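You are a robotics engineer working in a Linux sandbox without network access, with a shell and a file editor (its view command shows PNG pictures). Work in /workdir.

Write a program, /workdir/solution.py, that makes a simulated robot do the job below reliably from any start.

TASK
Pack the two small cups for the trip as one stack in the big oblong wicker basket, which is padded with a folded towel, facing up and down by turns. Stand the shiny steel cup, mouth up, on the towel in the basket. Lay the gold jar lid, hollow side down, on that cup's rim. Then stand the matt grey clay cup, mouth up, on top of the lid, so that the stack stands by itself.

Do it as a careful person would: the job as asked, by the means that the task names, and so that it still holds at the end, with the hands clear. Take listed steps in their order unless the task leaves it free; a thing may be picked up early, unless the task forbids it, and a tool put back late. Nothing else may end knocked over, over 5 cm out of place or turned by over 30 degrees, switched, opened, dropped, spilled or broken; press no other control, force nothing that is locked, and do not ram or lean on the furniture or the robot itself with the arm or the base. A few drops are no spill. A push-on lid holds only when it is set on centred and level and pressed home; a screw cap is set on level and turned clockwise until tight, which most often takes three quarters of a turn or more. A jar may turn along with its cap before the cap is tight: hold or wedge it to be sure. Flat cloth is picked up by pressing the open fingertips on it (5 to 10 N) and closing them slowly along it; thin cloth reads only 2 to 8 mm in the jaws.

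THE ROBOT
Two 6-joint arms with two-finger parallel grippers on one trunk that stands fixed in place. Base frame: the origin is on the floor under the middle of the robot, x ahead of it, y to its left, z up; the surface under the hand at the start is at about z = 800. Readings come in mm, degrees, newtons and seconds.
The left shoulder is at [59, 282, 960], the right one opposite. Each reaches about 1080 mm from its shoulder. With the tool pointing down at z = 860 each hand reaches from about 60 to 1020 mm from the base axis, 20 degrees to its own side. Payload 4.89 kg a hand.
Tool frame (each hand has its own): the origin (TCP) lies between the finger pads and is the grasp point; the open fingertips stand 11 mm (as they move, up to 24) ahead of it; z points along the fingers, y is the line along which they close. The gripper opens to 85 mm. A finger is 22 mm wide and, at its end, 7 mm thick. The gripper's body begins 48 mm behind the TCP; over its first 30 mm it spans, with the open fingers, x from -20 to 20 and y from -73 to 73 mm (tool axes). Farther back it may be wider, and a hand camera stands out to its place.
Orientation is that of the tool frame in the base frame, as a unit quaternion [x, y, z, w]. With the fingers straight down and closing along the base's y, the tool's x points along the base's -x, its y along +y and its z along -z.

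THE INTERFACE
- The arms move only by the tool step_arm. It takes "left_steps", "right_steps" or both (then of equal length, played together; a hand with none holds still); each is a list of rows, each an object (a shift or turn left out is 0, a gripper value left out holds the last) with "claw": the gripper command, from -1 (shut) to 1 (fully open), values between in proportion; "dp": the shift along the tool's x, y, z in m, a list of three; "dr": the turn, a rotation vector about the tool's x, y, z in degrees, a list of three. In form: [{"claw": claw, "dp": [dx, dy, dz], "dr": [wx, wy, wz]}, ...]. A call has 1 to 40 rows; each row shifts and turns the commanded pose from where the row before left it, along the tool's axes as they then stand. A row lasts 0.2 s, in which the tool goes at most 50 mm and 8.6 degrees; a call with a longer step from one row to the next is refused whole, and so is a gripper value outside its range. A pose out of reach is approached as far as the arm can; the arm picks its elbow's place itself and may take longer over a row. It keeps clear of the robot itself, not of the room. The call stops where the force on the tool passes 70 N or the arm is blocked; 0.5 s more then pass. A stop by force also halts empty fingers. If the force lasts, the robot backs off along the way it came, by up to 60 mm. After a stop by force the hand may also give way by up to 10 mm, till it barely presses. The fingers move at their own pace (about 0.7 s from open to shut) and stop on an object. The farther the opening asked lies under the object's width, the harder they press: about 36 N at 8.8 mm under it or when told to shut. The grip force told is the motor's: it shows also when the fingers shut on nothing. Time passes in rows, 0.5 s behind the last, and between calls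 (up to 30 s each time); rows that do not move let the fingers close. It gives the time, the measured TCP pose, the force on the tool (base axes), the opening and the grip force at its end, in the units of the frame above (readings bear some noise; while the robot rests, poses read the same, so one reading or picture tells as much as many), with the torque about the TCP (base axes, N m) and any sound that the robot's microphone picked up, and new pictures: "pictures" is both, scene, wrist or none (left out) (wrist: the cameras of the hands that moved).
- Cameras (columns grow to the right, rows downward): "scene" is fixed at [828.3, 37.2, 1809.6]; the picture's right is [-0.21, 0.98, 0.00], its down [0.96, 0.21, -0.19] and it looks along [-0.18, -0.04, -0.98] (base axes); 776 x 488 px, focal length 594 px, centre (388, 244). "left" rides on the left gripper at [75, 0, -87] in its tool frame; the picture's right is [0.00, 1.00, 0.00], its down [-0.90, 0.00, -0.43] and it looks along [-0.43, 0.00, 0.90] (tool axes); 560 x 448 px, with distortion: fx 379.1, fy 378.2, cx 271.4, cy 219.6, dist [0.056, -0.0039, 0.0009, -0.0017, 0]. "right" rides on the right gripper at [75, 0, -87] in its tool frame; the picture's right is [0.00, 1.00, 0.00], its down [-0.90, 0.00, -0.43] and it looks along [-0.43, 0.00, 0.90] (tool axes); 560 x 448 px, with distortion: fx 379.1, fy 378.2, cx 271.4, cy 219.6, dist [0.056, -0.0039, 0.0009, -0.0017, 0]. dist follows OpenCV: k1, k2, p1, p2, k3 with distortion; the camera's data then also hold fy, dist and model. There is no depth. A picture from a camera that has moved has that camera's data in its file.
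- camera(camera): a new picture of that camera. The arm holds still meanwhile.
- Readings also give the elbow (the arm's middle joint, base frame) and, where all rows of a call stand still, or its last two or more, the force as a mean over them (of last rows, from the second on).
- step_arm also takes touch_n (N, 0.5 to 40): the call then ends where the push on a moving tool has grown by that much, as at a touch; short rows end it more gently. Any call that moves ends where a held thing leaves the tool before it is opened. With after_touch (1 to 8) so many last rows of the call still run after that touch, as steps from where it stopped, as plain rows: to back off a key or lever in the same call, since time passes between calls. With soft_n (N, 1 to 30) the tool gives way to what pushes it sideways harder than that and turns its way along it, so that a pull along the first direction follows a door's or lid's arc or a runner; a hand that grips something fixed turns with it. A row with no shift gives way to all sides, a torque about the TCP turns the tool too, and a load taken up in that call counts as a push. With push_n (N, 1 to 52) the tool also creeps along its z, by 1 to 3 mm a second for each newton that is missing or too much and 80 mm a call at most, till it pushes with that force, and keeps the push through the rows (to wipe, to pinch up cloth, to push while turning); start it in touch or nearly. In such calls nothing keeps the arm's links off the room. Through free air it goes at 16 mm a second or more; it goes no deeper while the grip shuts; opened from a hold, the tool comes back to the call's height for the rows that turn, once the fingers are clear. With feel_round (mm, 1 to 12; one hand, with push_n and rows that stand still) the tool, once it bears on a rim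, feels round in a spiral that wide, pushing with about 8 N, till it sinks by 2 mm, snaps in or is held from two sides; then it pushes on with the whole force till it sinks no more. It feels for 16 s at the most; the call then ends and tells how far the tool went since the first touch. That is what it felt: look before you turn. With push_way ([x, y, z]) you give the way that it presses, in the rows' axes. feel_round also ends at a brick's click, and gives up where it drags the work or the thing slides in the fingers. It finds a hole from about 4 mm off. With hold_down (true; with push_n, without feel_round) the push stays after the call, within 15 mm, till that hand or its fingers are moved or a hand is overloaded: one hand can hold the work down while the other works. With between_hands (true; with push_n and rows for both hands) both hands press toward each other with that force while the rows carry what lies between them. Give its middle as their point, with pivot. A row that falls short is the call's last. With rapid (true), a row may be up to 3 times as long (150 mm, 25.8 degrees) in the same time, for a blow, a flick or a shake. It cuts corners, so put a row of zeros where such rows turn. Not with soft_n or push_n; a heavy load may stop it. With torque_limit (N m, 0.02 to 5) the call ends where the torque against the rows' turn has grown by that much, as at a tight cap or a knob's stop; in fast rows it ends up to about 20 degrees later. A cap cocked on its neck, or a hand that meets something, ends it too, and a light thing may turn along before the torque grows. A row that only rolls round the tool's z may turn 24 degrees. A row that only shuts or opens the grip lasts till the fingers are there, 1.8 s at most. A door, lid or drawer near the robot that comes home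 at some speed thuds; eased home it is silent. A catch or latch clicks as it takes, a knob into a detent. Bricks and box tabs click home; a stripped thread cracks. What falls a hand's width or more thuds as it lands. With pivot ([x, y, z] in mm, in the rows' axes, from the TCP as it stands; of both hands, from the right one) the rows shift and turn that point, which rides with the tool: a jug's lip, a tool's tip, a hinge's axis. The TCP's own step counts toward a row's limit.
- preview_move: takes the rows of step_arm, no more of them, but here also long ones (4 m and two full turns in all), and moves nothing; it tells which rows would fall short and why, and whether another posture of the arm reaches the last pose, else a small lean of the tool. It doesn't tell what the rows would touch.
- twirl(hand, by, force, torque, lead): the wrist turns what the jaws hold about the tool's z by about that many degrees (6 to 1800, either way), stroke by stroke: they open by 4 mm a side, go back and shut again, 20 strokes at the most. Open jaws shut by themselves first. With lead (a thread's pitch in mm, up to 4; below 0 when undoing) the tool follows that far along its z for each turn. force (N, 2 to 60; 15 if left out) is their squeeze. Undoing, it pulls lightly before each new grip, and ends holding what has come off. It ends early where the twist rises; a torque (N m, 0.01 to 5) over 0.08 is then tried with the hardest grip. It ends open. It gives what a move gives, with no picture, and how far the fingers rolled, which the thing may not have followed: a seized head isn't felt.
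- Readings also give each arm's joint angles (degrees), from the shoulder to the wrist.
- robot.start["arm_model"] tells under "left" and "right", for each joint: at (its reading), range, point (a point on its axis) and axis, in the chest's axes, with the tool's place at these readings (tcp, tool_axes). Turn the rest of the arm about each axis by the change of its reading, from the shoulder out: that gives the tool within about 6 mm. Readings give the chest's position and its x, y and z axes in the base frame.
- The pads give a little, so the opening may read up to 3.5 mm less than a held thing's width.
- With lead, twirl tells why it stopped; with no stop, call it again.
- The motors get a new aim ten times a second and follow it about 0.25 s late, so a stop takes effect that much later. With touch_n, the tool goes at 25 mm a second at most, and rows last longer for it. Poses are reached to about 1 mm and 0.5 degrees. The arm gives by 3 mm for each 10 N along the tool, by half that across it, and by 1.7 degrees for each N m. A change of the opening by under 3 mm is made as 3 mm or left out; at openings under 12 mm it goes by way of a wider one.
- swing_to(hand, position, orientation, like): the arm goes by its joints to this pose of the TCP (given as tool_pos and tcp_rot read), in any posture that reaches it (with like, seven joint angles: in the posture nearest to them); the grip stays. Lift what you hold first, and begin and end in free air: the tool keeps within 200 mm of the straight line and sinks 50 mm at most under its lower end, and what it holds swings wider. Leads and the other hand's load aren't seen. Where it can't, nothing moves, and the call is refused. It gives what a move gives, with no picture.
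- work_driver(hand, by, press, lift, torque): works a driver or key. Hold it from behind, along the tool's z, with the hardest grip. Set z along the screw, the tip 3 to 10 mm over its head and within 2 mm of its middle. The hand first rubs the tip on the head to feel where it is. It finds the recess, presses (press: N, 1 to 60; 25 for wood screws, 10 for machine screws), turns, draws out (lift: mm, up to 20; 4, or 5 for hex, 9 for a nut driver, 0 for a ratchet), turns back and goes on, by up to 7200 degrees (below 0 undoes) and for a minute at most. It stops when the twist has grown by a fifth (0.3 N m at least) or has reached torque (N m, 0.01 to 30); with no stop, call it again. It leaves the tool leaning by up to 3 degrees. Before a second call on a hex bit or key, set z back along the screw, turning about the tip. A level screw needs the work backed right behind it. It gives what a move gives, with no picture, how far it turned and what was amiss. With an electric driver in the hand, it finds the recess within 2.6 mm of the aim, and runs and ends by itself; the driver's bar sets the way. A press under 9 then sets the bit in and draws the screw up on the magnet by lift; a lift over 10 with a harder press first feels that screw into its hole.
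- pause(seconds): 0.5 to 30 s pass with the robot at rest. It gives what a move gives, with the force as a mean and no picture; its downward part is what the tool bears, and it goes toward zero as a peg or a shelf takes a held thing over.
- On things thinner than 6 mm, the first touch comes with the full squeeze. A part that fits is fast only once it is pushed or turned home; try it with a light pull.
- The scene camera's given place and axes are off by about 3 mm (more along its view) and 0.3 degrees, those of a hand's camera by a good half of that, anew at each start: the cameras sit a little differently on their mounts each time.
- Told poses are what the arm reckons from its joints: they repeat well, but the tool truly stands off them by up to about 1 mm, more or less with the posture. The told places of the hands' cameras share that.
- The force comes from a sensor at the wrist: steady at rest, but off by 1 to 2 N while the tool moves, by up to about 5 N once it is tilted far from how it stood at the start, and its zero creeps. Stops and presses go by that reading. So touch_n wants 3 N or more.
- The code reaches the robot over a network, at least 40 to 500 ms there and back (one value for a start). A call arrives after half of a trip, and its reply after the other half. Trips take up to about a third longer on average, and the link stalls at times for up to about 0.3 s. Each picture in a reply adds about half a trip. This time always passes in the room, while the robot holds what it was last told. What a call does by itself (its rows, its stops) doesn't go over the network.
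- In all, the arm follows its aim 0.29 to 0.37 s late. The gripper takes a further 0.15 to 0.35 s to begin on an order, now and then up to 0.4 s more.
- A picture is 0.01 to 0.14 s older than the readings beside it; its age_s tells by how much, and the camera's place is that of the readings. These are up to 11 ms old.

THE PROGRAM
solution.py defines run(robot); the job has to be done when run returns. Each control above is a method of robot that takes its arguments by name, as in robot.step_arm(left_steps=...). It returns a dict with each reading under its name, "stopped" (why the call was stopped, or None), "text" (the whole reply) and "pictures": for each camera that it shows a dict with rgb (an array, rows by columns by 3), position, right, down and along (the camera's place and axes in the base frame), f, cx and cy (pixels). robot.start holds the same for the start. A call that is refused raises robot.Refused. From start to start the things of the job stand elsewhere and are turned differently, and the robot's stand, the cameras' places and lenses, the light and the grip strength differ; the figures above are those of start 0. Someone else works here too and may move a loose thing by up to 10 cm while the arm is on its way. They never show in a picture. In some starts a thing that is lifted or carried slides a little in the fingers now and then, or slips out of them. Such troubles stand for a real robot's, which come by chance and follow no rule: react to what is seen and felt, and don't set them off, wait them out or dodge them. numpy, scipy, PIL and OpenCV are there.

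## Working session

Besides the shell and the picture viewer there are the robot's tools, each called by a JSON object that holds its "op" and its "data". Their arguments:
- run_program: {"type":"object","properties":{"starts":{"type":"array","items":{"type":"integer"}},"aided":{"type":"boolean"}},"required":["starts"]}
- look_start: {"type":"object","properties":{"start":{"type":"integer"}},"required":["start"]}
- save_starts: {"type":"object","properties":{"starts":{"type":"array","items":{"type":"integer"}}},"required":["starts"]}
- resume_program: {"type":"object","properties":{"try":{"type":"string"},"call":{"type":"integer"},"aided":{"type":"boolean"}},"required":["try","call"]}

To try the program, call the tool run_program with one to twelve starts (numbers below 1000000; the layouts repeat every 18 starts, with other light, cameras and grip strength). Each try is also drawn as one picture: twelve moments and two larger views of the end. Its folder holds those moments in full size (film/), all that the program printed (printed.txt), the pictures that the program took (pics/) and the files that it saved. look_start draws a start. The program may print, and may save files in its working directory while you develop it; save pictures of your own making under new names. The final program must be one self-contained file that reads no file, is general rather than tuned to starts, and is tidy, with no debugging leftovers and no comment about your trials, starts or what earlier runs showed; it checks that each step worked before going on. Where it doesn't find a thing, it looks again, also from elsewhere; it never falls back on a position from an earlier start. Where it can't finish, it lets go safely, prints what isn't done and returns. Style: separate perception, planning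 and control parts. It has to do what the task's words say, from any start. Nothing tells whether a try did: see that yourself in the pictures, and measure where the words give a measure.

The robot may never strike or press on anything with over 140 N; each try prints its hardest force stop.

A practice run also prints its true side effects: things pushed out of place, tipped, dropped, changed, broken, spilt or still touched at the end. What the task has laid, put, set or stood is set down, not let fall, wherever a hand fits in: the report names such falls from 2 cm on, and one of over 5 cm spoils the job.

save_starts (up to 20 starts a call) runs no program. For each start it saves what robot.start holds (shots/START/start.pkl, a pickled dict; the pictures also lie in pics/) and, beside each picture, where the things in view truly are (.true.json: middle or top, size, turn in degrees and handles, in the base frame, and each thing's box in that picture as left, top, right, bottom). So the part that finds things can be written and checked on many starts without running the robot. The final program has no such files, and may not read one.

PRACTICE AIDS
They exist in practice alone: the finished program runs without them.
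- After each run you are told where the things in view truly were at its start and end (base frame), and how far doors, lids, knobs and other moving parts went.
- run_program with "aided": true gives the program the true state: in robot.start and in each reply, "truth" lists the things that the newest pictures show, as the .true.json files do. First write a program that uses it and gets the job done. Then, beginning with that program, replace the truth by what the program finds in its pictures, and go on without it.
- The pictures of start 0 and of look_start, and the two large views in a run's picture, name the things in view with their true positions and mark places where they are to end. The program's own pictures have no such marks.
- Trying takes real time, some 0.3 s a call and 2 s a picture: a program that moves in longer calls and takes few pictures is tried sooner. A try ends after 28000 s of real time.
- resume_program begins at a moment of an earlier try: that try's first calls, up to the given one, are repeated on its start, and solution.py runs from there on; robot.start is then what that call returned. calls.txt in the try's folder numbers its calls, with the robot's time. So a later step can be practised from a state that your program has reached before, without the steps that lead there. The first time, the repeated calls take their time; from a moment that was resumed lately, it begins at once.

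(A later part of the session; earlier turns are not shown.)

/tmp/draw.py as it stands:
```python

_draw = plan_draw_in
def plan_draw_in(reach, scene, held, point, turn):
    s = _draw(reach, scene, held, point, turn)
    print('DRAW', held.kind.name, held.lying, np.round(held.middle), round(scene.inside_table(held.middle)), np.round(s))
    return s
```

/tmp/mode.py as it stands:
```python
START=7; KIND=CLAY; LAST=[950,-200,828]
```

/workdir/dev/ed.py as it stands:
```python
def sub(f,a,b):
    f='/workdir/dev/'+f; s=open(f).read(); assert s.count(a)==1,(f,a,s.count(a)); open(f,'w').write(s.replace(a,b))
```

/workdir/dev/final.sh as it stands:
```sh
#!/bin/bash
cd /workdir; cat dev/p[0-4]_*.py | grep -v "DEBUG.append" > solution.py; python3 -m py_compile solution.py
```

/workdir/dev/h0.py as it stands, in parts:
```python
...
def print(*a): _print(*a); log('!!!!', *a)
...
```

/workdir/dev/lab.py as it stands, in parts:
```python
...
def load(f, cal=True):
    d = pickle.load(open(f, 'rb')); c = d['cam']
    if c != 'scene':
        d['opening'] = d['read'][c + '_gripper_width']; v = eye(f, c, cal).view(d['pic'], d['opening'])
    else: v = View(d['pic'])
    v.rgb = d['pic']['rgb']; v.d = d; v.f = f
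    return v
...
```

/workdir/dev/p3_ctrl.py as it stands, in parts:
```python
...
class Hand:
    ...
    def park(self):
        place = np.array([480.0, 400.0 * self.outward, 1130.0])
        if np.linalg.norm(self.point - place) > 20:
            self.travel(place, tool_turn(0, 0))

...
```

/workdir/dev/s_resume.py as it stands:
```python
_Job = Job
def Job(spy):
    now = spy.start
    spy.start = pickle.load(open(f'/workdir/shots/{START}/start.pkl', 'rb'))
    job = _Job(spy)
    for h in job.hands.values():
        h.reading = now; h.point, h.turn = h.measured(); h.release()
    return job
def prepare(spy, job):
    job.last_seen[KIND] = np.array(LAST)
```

View /workdir/runs/035_start7/film.png

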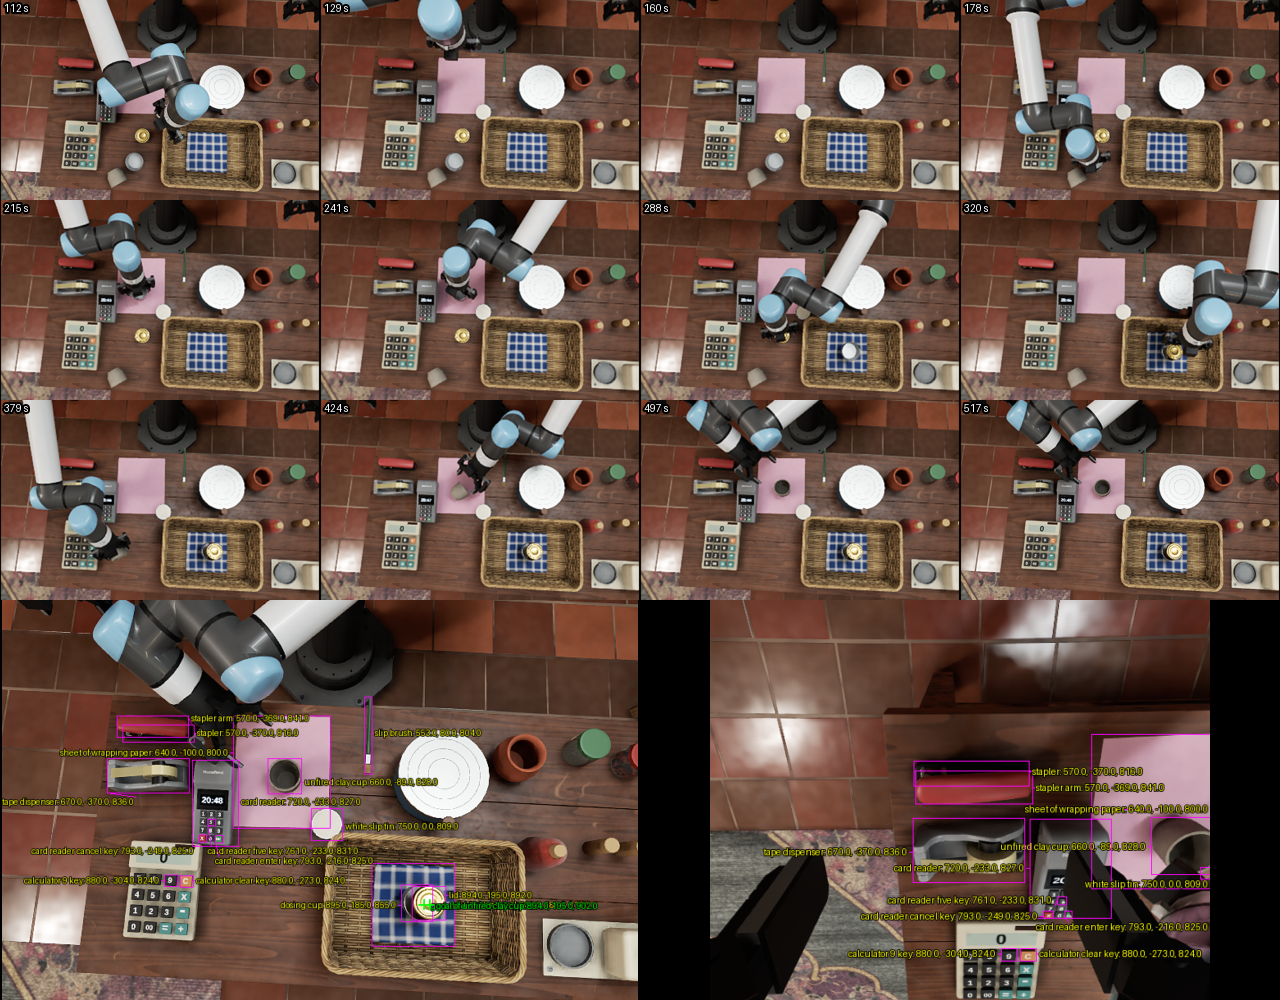

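```bash
cd /workdir; grep -m1 SHORT runs/035_start7/log.txt; grep -h SHORT runs/0[0-3]*/log.txt | sed 's/.*\] \[\x27//' | sed 's/row [0-9]*//g' | cut -c1-200 | sort | uniq -c | sort -rn | head; grep -l SHORT runs/*/log.txt | tr '\n' ' '; python3 - <<'E'
import pickle, numpy as np
s = pickle.load(open('/workdir/shots/0/start.pkl', 'rb')); m = s['arm_model']['right']
for k in m: print(k, np.round(m[k], 1).tolist() if k != 'names' else m[k])
E
```

```text
SHORT [47.1, 58.1, 0.0, 34.5, 76.1, 134.0, -67.2] [0.8, 0.452, 0.342, -0.195] ['left hand out of reach, approached as far as the arm can: row 5 (row 5: the arm would meet the other arm; short by 17.0 mm and 0.0 degrees)']
     35 left hand out of reach, approached as far as the arm can:  (: the arm would meet the other arm; short by 17.0 mm and 0.0 degrees)']
runs/035_start7/log.txt at [3.7, -5.8, 0.0, 101.0, 95.2, 90.0, 3.7]
range [[-170.0, 170.0], [-95.0, 112.0], [0.0, 0.0], [2.0, 164.0], [-66.0, 273.0], [-170.0, 170.0], [-175.0, 175.0]]
point [[60.0, -420.0, 0.0], [51.1, -282.3, 0.0], [51.1, -282.3, 0.0], [16.7, -415.8, 422.8], [406.2, -390.5, 387.0], [398.0, -263.8, 387.0], [497.8, -257.3, 287.0]]
axis [[0.0, 0.0, 1.0], [-0.1, 1.0, 0.0], [0.0, 0.0, 0.0], [-0.1, 1.0, 0.0], [0.1, -1.0, 0.0], [-1.0, -0.1, 0.0], [0.0, 0.0, -1.0]]Traceback (most recent call last):
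  File "<stdin>", line 3, in <module>
    return _wrapfunc(a, 'round', decimals=decimals, out=out)
    return _wrapit(obj, method, *args, **kwds)
    result = getattr(arr, method)(*args, **kwds)
numpy._core._exceptions._UFuncOutputCastingError: Cannot cast ufunc 'multiply' output from dtype('float64') to dtype('bool') with casting rule 'same_kind'
```

```bash
cd /workdir; cat > /tmp/edit.py <<'E'
exec(open('/workdir/dev/ed.py').read())
sub('p3_ctrl.py', '''        place = np.array([480.0, 400.0 * self.outward, 1130.0])
''', '''        """Go out of the other arm's way."""
        place = np.array([480.0, 520.0 * self.outward, 1230.0])
''')
E
python3 /tmp/edit.py; dev/final.sh; cp solution.py dev/final_v3.py.txt; dev/mk.sh /tmp/mode.py dev/s_resume.py /tmp/draw.py
```

```text
(no output)
```

{"op": "resume_program", "data": {"try": "032_start7", "call": 55, "aided": true}}

```text
start 7: the program ran to its end; ended at 494 s after 173 calls; force stops 0; side effects: none; picture: runs/036_start7/film.png
truly, at the start (base frame, mm): dosing cup middle [950.0, -100.0, 830.0], turned 0.0 degrees; folded tea towel middle [900.0, 180.0, 816.0], turned 0.0 degrees; lid middle [850.0, -80.0, 807.0], turned 0.0 degrees; unfired clay cup middle [950.0, -200.0, 828.0], turned 0.0 degrees; banding wheel head middle [657.0, 220.0, 885.0], turned to -0.0 degrees (shut 0.0, open 360.0); stapler arm middle [570.0, -369.0, 841.0], turned to -0.0 degrees (shut 0.0, open 9.0); stapler middle [570.0, -370.0, 816.0], turned 90.0 degrees; card reader middle [720.0, -233.0, 827.0], turned 90.0 degrees; banding wheel middle [650.0, 220.0, 830.0], turned 90.0 degrees; tape dispenser middle [670.0, -370.0, 836.0], turned 95.0 degrees; slip brush middle [553.0, 80.0, 804.0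], turned 0.0 degrees; plain terracotta pot middle [600.0, 380.0, 846.0], turned 0.0 degrees; sheet of wrapping paper middle [640.0, -100.0, 800.0], its own corners [[763.0, -196.0, 800.0], [756.0, 4.0, 800.0], [517.0, -4.0, 801.0], [524.0, -204.0, 800.0]], 100% lying open; card reader five key middle [761.0, -233.0, 831.0], slid to -0.0 (shut 0.0, open 2.0); card reader cancel key middle [793.0, -249.0, 825.0], slid to -0.0 (shut 0.0, open 2.0); card reader enter key middle [793.0, -216.0, 825.0], slid to -0.0 (shut 0.0, open 2.0)
truly, at the end (base frame, mm): dosing cup middle [898.0, 185.0, 855.0], turned 28.0 degrees; folded tea towel middle [900.0, 180.0, 816.0], turned 0.0 degrees; lid middle [897.0, 195.0, 892.0], turned -22.0 degrees; unfired clay cup middle [898.0, 197.0, 926.0], turned 91.0 degrees; spare jar lid middle [570.0, 520.0, 872.0], turned -90.0 degrees; seed bead jar lid middle [590.0, 620.0, 872.0], turned -90.0 degrees; spare jar middle [570.0, 520.0, 837.0], turned -90.0 degrees; seed bead jar middle [590.0, 620.0, 837.0], turned -90.0 degrees; stapler arm middle [570.0, -369.0, 841.0], turned to -0.0 degrees (shut 0.0, open 9.0); plain terracotta pot middle [600.0, 380.0, 846.0], turned 0.0 degrees
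truly, parts that move: banding wheel head turns from 0 (shut) to 360 (open) degrees: -0 at the start, -0 to -0 on the way, -0 at the end; stapler arm turns from 0 (shut) to 9 (open) degrees: -0 at the start, -0 to -0 on the way, -0 at the end; card reader five key slides from 0 (shut) to 2 (open) mm: -0 at the start, -0 to -0 on the way, -0 at the end; card reader cancel key slides from 0 (shut) to 2 (open) mm: -0 at the start, -0 to -0 on the way, -0 at the end; card reader enter key slides from 0 (shut) to 2 (open) mm: -0 at the start, -0 to -0 on the way, -0 at the end; calculator clear key slides from 0 (shut) to 3 (open) mm: -0 at the start, -0 to -0 on the way, -0 at the end; calculator times key slides from 0 (shut) to 3 (open) mm: -0 at the start, -0 to -0 on the way, -0 at the end; calculator 8 key slides from 0 (shut) to 3 (open) mm: -0 at the start, -0 to -0 on the way, -0 at the end
DRAW clay cup True [1011. -168.  861.] -12 [-100.    0.    0.]
done
```

```bash
cd /workdir; dev/final.sh; cmp solution.py dev/final_v3.py.txt && echo final; grep -c "DEBUG\|pickle\|open(" solution.py; awk 'length>120' solution.py
```

```text
final
0
```

{"op": "run_program", "data": {"starts": [44,45,46,47,48,49,50,51,52]}}

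```text
start 44: the program ran to its end; ended at 248 s after 135 calls; force stops 0; side effects: none; picture: runs/037_start44/film.png
truly, at the start (base frame, mm): dosing cup middle [950.0, -150.0, 830.0], turned 0.0 degrees; folded tea towel middle [900.0, 130.0, 816.0], turned 0.0 degrees; lid middle [850.0, -130.0, 807.0], turned 0.0 degrees; unfired clay cup middle [950.0, -250.0, 828.0], turned 0.0 degrees; stapler arm middle [570.0, -419.0, 841.0], turned to -0.0 degrees (shut 0.0, open 9.0); stapler middle [570.0, -420.0, 816.0], turned 90.0 degrees; tape dispenser middle [670.0, -420.0, 836.0], turned 95.0 degrees; banding wheel head middle [657.0, 170.0, 885.0], turned to -0.0 degrees (shut 0.0, open 360.0); card reader middle [720.0, -283.0, 827.0], turned 90.0 degrees; plain terracotta pot middle [600.0, 330.0, 846.0], turned 0.0 degrees; card reader five key middle [761.0, -283.0, 831.0], slid to -0.0 (shut 0.0, open 2.0); banding wheel middle [650.0, 170.0, 830.0], turned 90.0 degrees; card reader cancel key middle [793.0, -299.0, 825.0], slid to -0.0 (shut 0.0, open 2.0); card reader enter key middle [793.0, -266.0, 825.0], slid to -0.0 (shut 0.0, open 2.0); slip brush middle [553.0, 30.0, 804.0], turned 0.0 degrees; spare jar lid middle [570.0, 470.0, 872.0], turned -90.0 degrees
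truly, at the end (base frame, mm): dosing cup middle [900.0, 134.0, 855.0], turned -6.0 degrees; folded tea towel middle [900.0, 130.0, 816.0], turned 0.0 degrees; lid middle [900.0, 143.0, 892.0], turned -23.0 degrees; unfired clay cup middle [901.0, 143.0, 926.0], turned 21.0 degrees; spare jar lid middle [570.0, 470.0, 872.0], turned -90.0 degrees; seed bead jar lid middle [590.0, 570.0, 872.0], turned -90.0 degrees; stapler arm middle [570.0, -419.0, 841.0], turned to -0.0 degrees (shut 0.0, open 9.0); spare jar middle [570.0, 470.0, 837.0], turned -90.0 degrees; seed bead jar middle [590.0, 570.0, 837.0], turned -90.0 degrees; stapler middle [570.0, -420.0, 816.0], turned 90.0 degrees; plain terracotta pot middle [600.0, 330.0, 846.0], turned 0.0 degrees
truly, parts that move: stapler arm turns from 0 (shut) to 9 (open) degrees: -0 at the start, -0 to -0 on the way, -0 at the end; banding wheel head turns from 0 (shut) to 360 (open) degrees: -0 at the start, -0 to -0 on the way, -0 at the end; card reader five key slides from 0 (shut) to 2 (open) mm: -0 at the start, -0 to -0 on the way, -0 at the end; card reader cancel key slides from 0 (shut) to 2 (open) mm: -0 at the start, -0 to -0 on the way, -0 at the end; card reader enter key slides from 0 (shut) to 2 (open) mm: -0 at the start, -0 to -0 on the way, -0 at the end; calculator 7 key slides from 0 (shut) to 3 (open) mm: -0 at the start, -0 to -0 on the way, -0 at the end; calculator 8 key slides from 0 (shut) to 3 (open) mm: -0 at the start, -0 to -0 on the way, -0 at the end; calculator clear key slides from 0 (shut) to 3 (open) mm: -0 at the start, -0 to -0 on the way, -0 at the end
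The stack stands in the basket.

start 45: the program ran to its end; ended at 251 s after 135 calls; force stops 0; side effects: none; picture: runs/037_start45/film.png
truly, at the start (base frame, mm): dosing cup middle [950.0, -150.0, 830.0], turned 0.0 degrees; folded tea towel middle [900.0, 130.0, 816.0], turned 0.0 degrees; lid middle [850.0, -130.0, 807.0], turned 0.0 degrees; unfired clay cup middle [950.0, -250.0, 828.0], turned 0.0 degrees; banding wheel head middle [657.0, 170.0, 885.0], turned to -0.0 degrees (shut 0.0, open 360.0); stapler arm middle [570.0, -419.0, 841.0], turned to -0.0 degrees (shut 0.0, open 9.0); tape dispenser middle [670.0, -420.0, 836.0], turned 95.0 degrees; stapler middle [570.0, -420.0, 816.0], turned 90.0 degrees; plain terracotta pot middle [600.0, 330.0, 846.0], turned 0.0 degrees; banding wheel middle [650.0, 170.0, 830.0], turned 90.0 degrees; card reader middle [720.0, -283.0, 827.0], turned 90.0 degrees; slip brush middle [553.0, 30.0, 804.0], turned 0.0 degrees; card reader five key middle [761.0, -283.0, 831.0], slid to -0.0 (shut 0.0, open 2.0); card reader cancel key middle [793.0, -299.0, 825.0], slid to -0.0 (shut 0.0, open 2.0); spare jar lid middle [570.0, 470.0, 872.0], turned -90.0 degrees; card reader enter key middle [793.0, -266.0, 825.0], slid to -0.0 (shut 0.0, open 2.0)
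truly, at the end (base frame, mm): dosing cup middle [897.0, 136.0, 855.0], turned -8.0 degrees; folded tea towel middle [900.0, 130.0, 816.0], turned 0.0 degrees; lid middle [896.0, 146.0, 892.0], turned -18.0 degrees; unfired clay cup middle [897.0, 147.0, 926.0], turned 27.0 degrees; spare jar lid middle [570.0, 470.0, 872.0], turned -90.0 degrees; seed bead jar lid middle [590.0, 570.0, 872.0], turned -90.0 degrees; stapler arm middle [570.0, -419.0, 841.0], turned to -0.0 degrees (shut 0.0, open 9.0); spare jar middle [570.0, 470.0, 837.0], turned -90.0 degrees; seed bead jar middle [590.0, 570.0, 837.0], turned -90.0 degrees; stapler middle [570.0, -420.0, 816.0], turned 90.0 degrees; plain terracotta pot middle [600.0, 330.0, 846.0], turned 0.0 degrees
truly, parts that move: banding wheel head turns from 0 (shut) to 360 (open) degrees: -0 at the start, -0 to -0 on the way, -0 at the end; stapler arm turns from 0 (shut) to 9 (open) degrees: -0 at the start, -0 to -0 on the way, -0 at the end; card reader five key slides from 0 (shut) to 2 (open) mm: -0 at the start, -0 to -0 on the way, -0 at the end; card reader cancel key slides from 0 (shut) to 2 (open) mm: -0 at the start, -0 to -0 on the way, -0 at the end; card reader enter key slides from 0 (shut) to 2 (open) mm: -0 at the start, -0 to -0 on the way, -0 at the end; calculator 7 key slides from 0 (shut) to 3 (open) mm: -0 at the start, -0 to -0 on the way, -0 at the end; calculator 8 key slides from 0 (shut) to 3 (open) mm: -0 at the start, -0 to -0 on the way, -0 at the end; calculator 9 key slides from 0 (shut) to 3 (open) mm: -0 at the start, -0 to -0 on the way, -0 at the end
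The stack stands in the basket.

start 46: the program ran to its end; ended at 173 s after 92 calls; force stops 0; side effects: none; picture: runs/037_start46/film.png
truly, at the start (base frame, mm): dosing cup middle [900.0, -150.0, 830.0], turned 0.0 degrees; folded tea towel middle [850.0, 130.0, 816.0], turned 0.0 degrees; lid middle [800.0, -130.0, 807.0], turned 0.0 degrees; unfired clay cup middle [900.0, -250.0, 828.0], turned 0.0 degrees; banding wheel head middle [607.0, 170.0, 885.0], turned to -0.0 degrees (shut 0.0, open 360.0); tape dispenser middle [620.0, -420.0, 836.0], turned 95.0 degrees; card reader five key middle [711.0, -283.0, 831.0], slid to -0.0 (shut 0.0, open 2.0); card reader cancel key middle [743.0, -299.0, 825.0], slid to -0.0 (shut 0.0, open 2.0); card reader middle [670.0, -283.0, 827.0], turned 90.0 degrees; calculator 7 key middle [830.0, -416.0, 824.0], slid to -0.0 (shut 0.0, open 3.0); calculator 8 key middle [830.0, -385.0, 824.0], slid to -0.0 (shut 0.0, open 3.0); stapler arm middle [520.0, -419.0, 841.0], turned to -0.0 degrees (shut 0.0, open 9.0); calculator 9 key middle [830.0, -354.0, 824.0], slid to -0.0 (shut 0.0, open 3.0); card reader enter key middle [743.0, -266.0, 825.0], slid to -0.0 (shut 0.0, open 2.0); calculator clear key middle [830.0, -323.0, 824.0], slid to -0.0 (shut 0.0, open 3.0); banding wheel middle [600.0, 170.0, 830.0], turned 90.0 degrees
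truly, at the end (base frame, mm): dosing cup middle [847.0, 136.0, 855.0], turned -2.0 degrees; folded tea towel middle [850.0, 130.0, 816.0], turned 0.0 degrees; lid middle [847.0, 146.0, 892.0], turned -22.0 degrees; unfired clay cup middle [847.0, 148.0, 926.0], turned 26.0 degrees; spare jar lid middle [520.0, 470.0, 872.0], turned -90.0 degrees; seed bead jar lid middle [540.0, 570.0, 872.0], turned -90.0 degrees; stapler arm middle [520.0, -419.0, 841.0], turned to -0.0 degrees (shut 0.0, open 9.0); spare jar middle [520.0, 470.0, 837.0], turned -90.0 degrees; seed bead jar middle [540.0, 570.0, 837.0], turned -90.0 degrees; stapler middle [520.0, -420.0, 816.0], turned 90.0 degrees; plain terracotta pot middle [550.0, 330.0, 846.0], turned 0.0 degrees; tape dispenser middle [620.0, -420.0, 836.0], turned 95.0 degrees
truly, parts that move: banding wheel head turns from 0 (shut) to 360 (open) degrees: -0 at the start, -0 to -0 on the way, -0 at the end; card reader five key slides from 0 (shut) to 2 (open) mm: -0 at the start, -0 to -0 on the way, -0 at the end; card reader cancel key slides from 0 (shut) to 2 (open) mm: -0 at the start, -0 to -0 on the way, -0 at the end; calculator 7 key slides from 0 (shut) to 3 (open) mm: -0 at the start, -0 to -0 on the way, -0 at the end; calculator 8 key slides from 0 (shut) to 3 (open) mm: -0 at the start, -0 to -0 on the way, -0 at the end; stapler arm turns from 0 (shut) to 9 (open) degrees: -0 at the start, -0 to -0 on the way, -0 at the end; calculator 9 key slides from 0 (shut) to 3 (open) mm: -0 at the start, -0 to -0 on the way, -0 at the end; card reader enter key slides from 0 (shut) to 2 (open) mm: -0 at the start, -0 to -0 on the way, -0 at the end
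The stack stands in the basket.

start 47: the program ran to its end; ended at 187 s after 99 calls; force stops 0; side effects: none; picture: runs/037_start47/film.png
truly, at the start (base frame, mm): dosing cup middle [850.0, -100.0, 830.0], turned 0.0 degrees; folded tea towel middle [800.0, 180.0, 816.0], turned 0.0 degrees; lid middle [750.0, -80.0, 807.0], turned 0.0 degrees; unfired clay cup middle [850.0, -200.0, 828.0], turned 0.0 degrees; banding wheel head middle [557.0, 220.0, 885.0], turned to -0.0 degrees (shut 0.0, open 360.0); banding wheel middle [550.0, 220.0, 830.0], turned 90.0 degrees; plain terracotta pot middle [500.0, 380.0, 846.0], turned 0.0 degrees; card reader middle [620.0, -233.0, 827.0], turned 90.0 degrees; slip brush middle [453.0, 80.0, 804.0], turned 0.0 degrees; stapler arm middle [470.0, -369.0, 841.0], turned to -0.0 degrees (shut 0.0, open 9.0); card reader five key middle [661.0, -233.0, 831.0], slid to -0.0 (shut 0.0, open 2.0); stapler middle [470.0, -370.0, 816.0], turned 90.0 degrees; tape dispenser middle [570.0, -370.0, 836.0], turned 95.0 degrees; sheet of wrapping paper middle [540.0, -100.0, 800.0], its own corners [[663.0, -196.0, 800.0], [656.0, 4.0, 800.0], [417.0, -4.0, 801.0], [424.0, -204.0, 800.0]], 100% lying open; card reader enter key middle [693.0, -216.0, 825.0], slid to -0.0 (shut 0.0, open 2.0); card reader cancel key middle [693.0, -249.0, 825.0], slid to -0.0 (shut 0.0, open 2.0)
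truly, at the end (base frame, mm): dosing cup middle [802.0, 184.0, 855.0], turned 41.0 degrees; folded tea towel middle [800.0, 180.0, 816.0], turned 0.0 degrees; lid middle [802.0, 194.0, 892.0], turned -60.0 degrees; unfired clay cup middle [802.0, 196.0, 926.0], turned 26.0 degrees; spare jar lid middle [470.0, 520.0, 872.0], turned -90.0 degrees; seed bead jar lid middle [490.0, 620.0, 872.0], turned -90.0 degrees; spare jar middle [470.0, 520.0, 837.0], turned -90.0 degrees; seed bead jar middle [490.0, 620.0, 837.0], turned -90.0 degrees; plain terracotta pot middle [500.0, 380.0, 846.0], turned 0.0 degrees; stapler arm middle [470.0, -369.0, 841.0], turned to -0.0 degrees (shut 0.0, open 9.0); yarn core middle [670.0, 540.0, 842.0], turned 0.0 degrees; yarn core middle [670.0, 600.0, 842.0], turned 0.0 degrees; cone of red wool middle [690.0, 420.0, 865.0], turned 0.0 degrees; tape dispenser middle [570.0, -370.0, 836.0], turned 95.0 degrees
truly, parts that move: banding wheel head turns from 0 (shut) to 360 (open) degrees: -0 at the start, -0 to -0 on the way, -0 at the end; stapler arm turns from 0 (shut) to 9 (open) degrees: -0 at the start, -0 to -0 on the way, -0 at the end; card reader five key slides from 0 (shut) to 2 (open) mm: -0 at the start, -0 to -0 on the way, -0 at the end; card reader enter key slides from 0 (shut) to 2 (open) mm: -0 at the start, -0 to -0 on the way, -0 at the end; card reader cancel key slides from 0 (shut) to 2 (open) mm: -0 at the start, -0 to -0 on the way, -0 at the end; calculator 8 key slides from 0 (shut) to 3 (open) mm: -0 at the start, -0 to -0 on the way, -0 at the end; calculator 9 key slides from 0 (shut) to 3 (open) mm: -0 at the start, -0 to -0 on the way, -0 at the end; calculator 7 key slides from 0 (shut) to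 3 (open) mm: -0 at the start, -0 to -0 on the way, -0 at the end
Setback: the steel cup is no longer where it was seen
The stack stands in the basket.

start 48: the program ran to its end; ended at 274 s after 159 calls; force stops 0; side effects: none; picture: runs/037_start48/film.png
truly, at the start (base frame, mm): dosing cup middle [950.0, -150.0, 830.0], turned 0.0 degrees; folded tea towel middle [900.0, 130.0, 816.0], turned 0.0 degrees; lid middle [850.0, -130.0, 807.0], turned 0.0 degrees; unfired clay cup middle [950.0, -250.0, 828.0], turned 0.0 degrees; banding wheel head middle [657.0, 170.0, 885.0], turned to -0.0 degrees (shut 0.0, open 360.0); slip brush middle [553.0, 30.0, 804.0], turned 0.0 degrees; banding wheel middle [650.0, 170.0, 830.0], turned 90.0 degrees; stapler arm middle [570.0, -419.0, 841.0], turned to -0.0 degrees (shut 0.0, open 9.0); plain terracotta pot middle [600.0, 330.0, 846.0], turned 0.0 degrees; card reader middle [720.0, -283.0, 827.0], turned 90.0 degrees; stapler middle [570.0, -420.0, 816.0], turned 90.0 degrees; tape dispenser middle [670.0, -420.0, 836.0], turned 95.0 degrees; card reader five key middle [761.0, -283.0, 831.0], slid to -0.0 (shut 0.0, open 2.0); sheet of wrapping paper middle [640.0, -150.0, 800.0], its own corners [[763.0, -246.0, 800.0], [756.0, -46.0, 800.0], [517.0, -54.0, 801.0], [524.0, -254.0, 800.0]], 100% lying open; card reader cancel key middle [793.0, -299.0, 825.0], slid to -0.0 (shut 0.0, open 2.0); card reader enter key middle [793.0, -266.0, 825.0], slid to -0.0 (shut 0.0, open 2.0)
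truly, at the end (base frame, mm): dosing cup middle [894.0, 135.0, 855.0], turned -8.0 degrees; folded tea towel middle [900.0, 130.0, 816.0], turned 0.0 degrees; lid middle [894.0, 145.0, 892.0], turned -35.0 degrees; unfired clay cup middle [896.0, 147.0, 926.0], turned 28.0 degrees; spare jar lid middle [570.0, 470.0, 872.0], turned -90.0 degrees; seed bead jar lid middle [590.0, 570.0, 872.0], turned -90.0 degrees; stapler arm middle [570.0, -419.0, 841.0], turned to -0.0 degrees (shut 0.0, open 9.0); spare jar middle [570.0, 470.0, 837.0], turned -90.0 degrees; seed bead jar middle [590.0, 570.0, 837.0], turned -90.0 degrees; stapler middle [570.0, -420.0, 816.0], turned 90.0 degrees; plain terracotta pot middle [600.0, 330.0, 846.0], turned 0.0 degrees
truly, parts that move: banding wheel head turns from 0 (shut) to 360 (open) degrees: -0 at the start, -0 to -0 on the way, -0 at the end; stapler arm turns from 0 (shut) to 9 (open) degrees: -0 at the start, -0 to -0 on the way, -0 at the end; card reader five key slides from 0 (shut) to 2 (open) mm: -0 at the start, -0 to -0 on the way, -0 at the end; card reader cancel key slides from 0 (shut) to 2 (open) mm: -0 at the start, -0 to -0 on the way, -0 at the end; card reader enter key slides from 0 (shut) to 2 (open) mm: -0 at the start, -0 to -0 on the way, -0 at the end; calculator clear key slides from 0 (shut) to 3 (open) mm: -0 at the start, -0 to -0 on the way, -0 at the end; calculator 9 key slides from 0 (shut) to 3 (open) mm: -0 at the start, -0 to -0 on the way, -0 at the end; calculator 8 key slides from 0 (shut) to 3 (open) mm: -0 at the start, -0 to -0 on the way, -0 at the end
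Setback: the clay cup slipped from the left hand
The stack stands in the basket.

start 49: the program ran to its end; ended at 293 s after 133 calls; force stops 0; side effects: none; picture: runs/037_start49/film.png
truly, at the start (base frame, mm): dosing cup middle [900.0, -150.0, 830.0], turned 0.0 degrees; folded tea towel middle [850.0, 130.0, 816.0], turned 0.0 degrees; lid middle [800.0, -130.0, 807.0], turned 0.0 degrees; unfired clay cup middle [900.0, -250.0, 828.0], turned 0.0 degrees; banding wheel head middle [607.0, 170.0, 885.0], turned to -0.0 degrees (shut 0.0, open 360.0); card reader middle [670.0, -283.0, 827.0], turned 90.0 degrees; card reader five key middle [711.0, -283.0, 831.0], slid to -0.0 (shut 0.0, open 2.0); stapler arm middle [520.0, -419.0, 841.0], turned to -0.0 degrees (shut 0.0, open 9.0); tape dispenser middle [620.0, -420.0, 836.0], turned 95.0 degrees; card reader cancel key middle [743.0, -299.0, 825.0], slid to -0.0 (shut 0.0, open 2.0); card reader enter key middle [743.0, -266.0, 825.0], slid to -0.0 (shut 0.0, open 2.0); stapler middle [520.0, -420.0, 816.0], turned 90.0 degrees; sheet of wrapping paper middle [590.0, -150.0, 800.0], its own corners [[713.0, -246.0, 800.0], [706.0, -46.0, 800.0], [467.0, -54.0, 801.0], [474.0, -254.0, 800.0]], 100% lying open; banding wheel middle [600.0, 170.0, 830.0], turned 90.0 degrees; slip brush middle [503.0, 30.0, 804.0], turned 0.0 degrees; calculator clear key middle [830.0, -323.0, 824.0], slid to -0.0 (shut 0.0, open 3.0)
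truly, at the end (base frame, mm): dosing cup middle [846.0, 128.0, 855.0], turned -4.0 degrees; folded tea towel middle [850.0, 130.0, 816.0], turned 0.0 degrees; lid middle [846.0, 138.0, 892.0], turned -11.0 degrees; unfired clay cup middle [847.0, 138.0, 926.0], turned 24.0 degrees; spare jar lid middle [520.0, 470.0, 872.0], turned -90.0 degrees; seed bead jar lid middle [540.0, 570.0, 872.0], turned -90.0 degrees; stapler arm middle [520.0, -419.0, 841.0], turned to -0.0 degrees (shut 0.0, open 9.0); spare jar middle [520.0, 470.0, 837.0], turned -90.0 degrees; seed bead jar middle [540.0, 570.0, 837.0], turned -90.0 degrees; stapler middle [520.0, -420.0, 816.0], turned 90.0 degrees; plain terracotta pot middle [550.0, 330.0, 846.0], turned 0.0 degrees; tape dispenser middle [620.0, -420.0, 836.0], turned 95.0 degrees
truly, parts that move: banding wheel head turns from 0 (shut) to 360 (open) degrees: -0 at the start, -0 to -0 on the way, -0 at the end; card reader five key slides from 0 (shut) to 2 (open) mm: -0 at the start, -0 to -0 on the way, -0 at the end; stapler arm turns from 0 (shut) to 9 (open) degrees: -0 at the start, -0 to -0 on the way, -0 at the end; card reader cancel key slides from 0 (shut) to 2 (open) mm: -0 at the start, -0 to -0 on the way, -0 at the end; card reader enter key slides from 0 (shut) to 2 (open) mm: -0 at the start, -0 to -0 on the way, -0 at the end; calculator clear key slides from 0 (shut) to 3 (open) mm: -0 at the start, -0 to -0 on the way, -0 at the end; calculator 9 key slides from 0 (shut) to 3 (open) mm: -0 at the start, -0 to -0 on the way, -0 at the end; calculator 8 key slides from 0 (shut) to 3 (open) mm: -0 at the start, -0 to -0 on the way, -0 at the end
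Setback: the lid has shifted too far in the fingers
Setback: the clay cup is no longer where it was seen
The stack stands in the basket.

start 50: the program ran to its end; ended at 254 s after 144 calls; force stops 0; side effects: none; picture: runs/037_start50/film.png
truly, at the start (base frame, mm): dosing cup middle [950.0, -150.0, 830.0], turned 0.0 degrees; folded tea towel middle [900.0, 130.0, 816.0], turned 0.0 degrees; lid middle [850.0, -130.0, 807.0], turned 0.0 degrees; unfired clay cup middle [950.0, -250.0, 828.0], turned 0.0 degrees; banding wheel head middle [657.0, 170.0, 885.0], turned to -0.0 degrees (shut 0.0, open 360.0); stapler arm middle [570.0, -419.0, 841.0], turned to -0.0 degrees (shut 0.0, open 9.0); plain terracotta pot middle [600.0, 330.0, 846.0], turned 0.0 degrees; stapler middle [570.0, -420.0, 816.0], turned 90.0 degrees; banding wheel middle [650.0, 170.0, 830.0], turned 90.0 degrees; tape dispenser middle [670.0, -420.0, 836.0], turned 95.0 degrees; spare jar lid middle [570.0, 470.0, 872.0], turned -90.0 degrees; card reader middle [720.0, -283.0, 827.0], turned 90.0 degrees; cone of red wool middle [790.0, 370.0, 865.0], turned 0.0 degrees; card reader five key middle [761.0, -283.0, 831.0], slid to -0.0 (shut 0.0, open 2.0); spare jar middle [570.0, 470.0, 837.0], turned -90.0 degrees; slip brush middle [553.0, 30.0, 804.0], turned 0.0 degrees
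truly, at the end (base frame, mm): dosing cup middle [897.0, 136.0, 855.0], turned 10.0 degrees; folded tea towel middle [900.0, 130.0, 816.0], turned 0.0 degrees; lid middle [896.0, 145.0, 892.0], turned -23.0 degrees; unfired clay cup middle [896.0, 146.0, 926.0], turned 26.0 degrees; spare jar lid middle [570.0, 470.0, 872.0], turned -90.0 degrees; seed bead jar lid middle [590.0, 570.0, 872.0], turned -90.0 degrees; stapler arm middle [570.0, -419.0, 841.0], turned to -0.0 degrees (shut 0.0, open 9.0); spare jar middle [570.0, 470.0, 837.0], turned -90.0 degrees; seed bead jar middle [590.0, 570.0, 837.0], turned -90.0 degrees; stapler middle [570.0, -420.0, 816.0], turned 90.0 degrees; plain terracotta pot middle [600.0, 330.0, 846.0], turned 0.0 degrees
truly, parts that move: banding wheel head turns from 0 (shut) to 360 (open) degrees: -0 at the start, -0 to -0 on the way, -0 at the end; stapler arm turns from 0 (shut) to 9 (open) degrees: -0 at the start, -0 to -0 on the way, -0 at the end; card reader five key slides from 0 (shut) to 2 (open) mm: -0 at the start, -0 to -0 on the way, -0 at the end; card reader cancel key slides from 0 (shut) to 2 (open) mm: -0 at the start, -0 to -0 on the way, -0 at the end; card reader enter key slides from 0 (shut) to 2 (open) mm: -0 at the start, -0 to -0 on the way, -0 at the end; calculator clear key slides from 0 (shut) to 3 (open) mm: -0 at the start, -0 to -0 on the way, -0 at the end; calculator 9 key slides from 0 (shut) to 3 (open) mm: -0 at the start, -0 to -0 on the way, -0 at the end; calculator 8 key slides from 0 (shut) to 3 (open) mm: -0 at the start, -0 to -0 on the way, -0 at the end
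Setback: the steel cup is no longer where it was seen
The stack stands in the basket.

start 51: the program ran to its end; ended at 365 s after 214 calls; force stops 0; side effects: none; picture: runs/037_start51/film.png
truly, at the start (base frame, mm): dosing cup middle [850.0, -50.0, 830.0], turned 0.0 degrees; folded tea towel middle [800.0, 230.0, 816.0], turned 0.0 degrees; lid middle [750.0, -30.0, 807.0], turned 0.0 degrees; unfired clay cup middle [850.0, -150.0, 828.0], turned 0.0 degrees; banding wheel head middle [557.0, 270.0, 885.0], turned to -0.0 degrees (shut 0.0, open 360.0); stapler arm middle [470.0, -319.0, 841.0], turned to -0.0 degrees (shut 0.0, open 9.0); stapler middle [470.0, -320.0, 816.0], turned 90.0 degrees; tape dispenser middle [570.0, -320.0, 836.0], turned 95.0 degrees; wicker basket middle [800.0, 230.0, 865.0], turned 90.0 degrees; card reader middle [620.0, -183.0, 827.0], turned 90.0 degrees; white slip tin middle [650.0, 50.0, 809.0], turned 0.0 degrees; slip brush middle [453.0, 130.0, 804.0], turned 0.0 degrees; card reader five key middle [661.0, -183.0, 831.0], slid to -0.0 (shut 0.0, open 2.0); card reader cancel key middle [693.0, -199.0, 825.0], slid to -0.0 (shut 0.0, open 2.0); plain terracotta pot middle [500.0, 430.0, 846.0], turned 0.0 degrees; card reader enter key middle [693.0, -166.0, 825.0], slid to -0.0 (shut 0.0, open 2.0)
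truly, at the end (base frame, mm): dosing cup middle [799.0, 235.0, 855.0], turned -56.0 degrees; folded tea towel middle [800.0, 230.0, 816.0], turned 0.0 degrees; lid middle [798.0, 245.0, 892.0], turned -53.0 degrees; unfired clay cup middle [796.0, 246.0, 926.0], turned 47.0 degrees; banding wheel head middle [557.0, 270.0, 885.0], turned to -0.0 degrees (shut 0.0, open 360.0); cone of red wool middle [690.0, 470.0, 865.0], turned 0.0 degrees; stapler arm middle [470.0, -319.0, 841.0], turned to -0.0 degrees (shut 0.0, open 9.0)
truly, parts that move: banding wheel head turns from 0 (shut) to 360 (open) degrees: -0 at the start, -0 to -0 on the way, -0 at the end; stapler arm turns from 0 (shut) to 9 (open) degrees: -0 at the start, -0 to -0 on the way, -0 at the end; card reader five key slides from 0 (shut) to 2 (open) mm: -0 at the start, -0 to -0 on the way, -0 at the end; card reader cancel key slides from 0 (shut) to 2 (open) mm: -0 at the start, -0 to -0 on the way, -0 at the end; card reader enter key slides from 0 (shut) to 2 (open) mm: -0 at the start, -0 to -0 on the way, -0 at the end; calculator 9 key slides from 0 (shut) to 3 (open) mm: -0 at the start, -0 to -0 on the way, -0 at the end; calculator 8 key slides from 0 (shut) to 3 (open) mm: -0 at the start, -0 to -0 on the way, -0 at the end; calculator clear key slides from 0 (shut) to 3 (open) mm: -0 at the start, -0 to -0 on the way, -0 at the end
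Setback: the steel cup slipped from the left hand
Setback: the lid has shifted too far in the fingers
Setback: the lid has shifted too far in the fingers
Setback: the clay cup slipped from the left hand
The stack stands in the basket.

start 52: the program ran to its end; ended at 250 s after 137 calls; force stops 0; side effects: none; picture: runs/037_start52/film.png
truly, at the start (base frame, mm): dosing cup middle [900.0, -100.0, 830.0], turned 0.0 degrees; folded tea towel middle [850.0, 180.0, 816.0], turned 0.0 degrees; lid middle [800.0, -80.0, 807.0], turned 0.0 degrees; unfired clay cup middle [900.0, -200.0, 828.0], turned 0.0 degrees; stapler arm middle [520.0, -369.0, 841.0], turned to -0.0 degrees (shut 0.0, open 9.0); banding wheel head middle [607.0, 220.0, 885.0], turned to -0.0 degrees (shut 0.0, open 360.0); tape dispenser middle [620.0, -370.0, 836.0], turned 95.0 degrees; stapler middle [520.0, -370.0, 816.0], turned 90.0 degrees; card reader middle [670.0, -233.0, 827.0], turned 90.0 degrees; card reader five key middle [711.0, -233.0, 831.0], slid to -0.0 (shut 0.0, open 2.0); card reader cancel key middle [743.0, -249.0, 825.0], slid to -0.0 (shut 0.0, open 2.0); card reader enter key middle [743.0, -216.0, 825.0], slid to -0.0 (shut 0.0, open 2.0); banding wheel middle [600.0, 220.0, 830.0], turned 90.0 degrees; plain terracotta pot middle [550.0, 380.0, 846.0], turned 0.0 degrees; sheet of wrapping paper middle [590.0, -100.0, 800.0], its own corners [[713.0, -196.0, 800.0], [706.0, 4.0, 800.0], [467.0, -4.0, 801.0], [474.0, -204.0, 800.0]], 100% lying open; slip brush middle [503.0, 80.0, 804.0], turned 0.0 degrees
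truly, at the end (base frame, mm): dosing cup middle [845.0, 186.0, 855.0], turned -26.0 degrees; folded tea towel middle [850.0, 180.0, 816.0], turned 0.0 degrees; lid middle [846.0, 195.0, 892.0], turned -61.0 degrees; unfired clay cup middle [845.0, 195.0, 926.0], turned 29.0 degrees; spare jar lid middle [520.0, 520.0, 872.0], turned -90.0 degrees; seed bead jar lid middle [540.0, 620.0, 872.0], turned -90.0 degrees; spare jar middle [520.0, 520.0, 837.0], turned -90.0 degrees; seed bead jar middle [540.0, 620.0, 837.0], turned -90.0 degrees; stapler arm middle [520.0, -369.0, 841.0], turned to -0.0 degrees (shut 0.0, open 9.0); plain terracotta pot middle [550.0, 380.0, 846.0], turned 0.0 degrees
truly, parts that move: stapler arm turns from 0 (shut) to 9 (open) degrees: -0 at the start, -0 to -0 on the way, -0 at the end; banding wheel head turns from 0 (shut) to 360 (open) degrees: -0 at the start, -0 to -0 on the way, -0 at the end; card reader five key slides from 0 (shut) to 2 (open) mm: -0 at the start, -0 to -0 on the way, -0 at the end; card reader cancel key slides from 0 (shut) to 2 (open) mm: -0 at the start, -0 to -0 on the way, -0 at the end; card reader enter key slides from 0 (shut) to 2 (open) mm: -0 at the start, -0 to -0 on the way, -0 at the end; calculator 9 key slides from 0 (shut) to 3 (open) mm: -0 at the start, -0 to -0 on the way, -0 at the end; calculator 8 key slides from 0 (shut) to 3 (open) mm: -0 at the start, -0 to -0 on the way, -0 at the end; calculator clear key slides from 0 (shut) to 3 (open) mm: -0 at the start, -0 to -0 on the way, -0 at the end
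Setback: the clay cup is no longer where it was seen
Setback: the clay cup slipped from the right hand
The stack stands in the basket.
```

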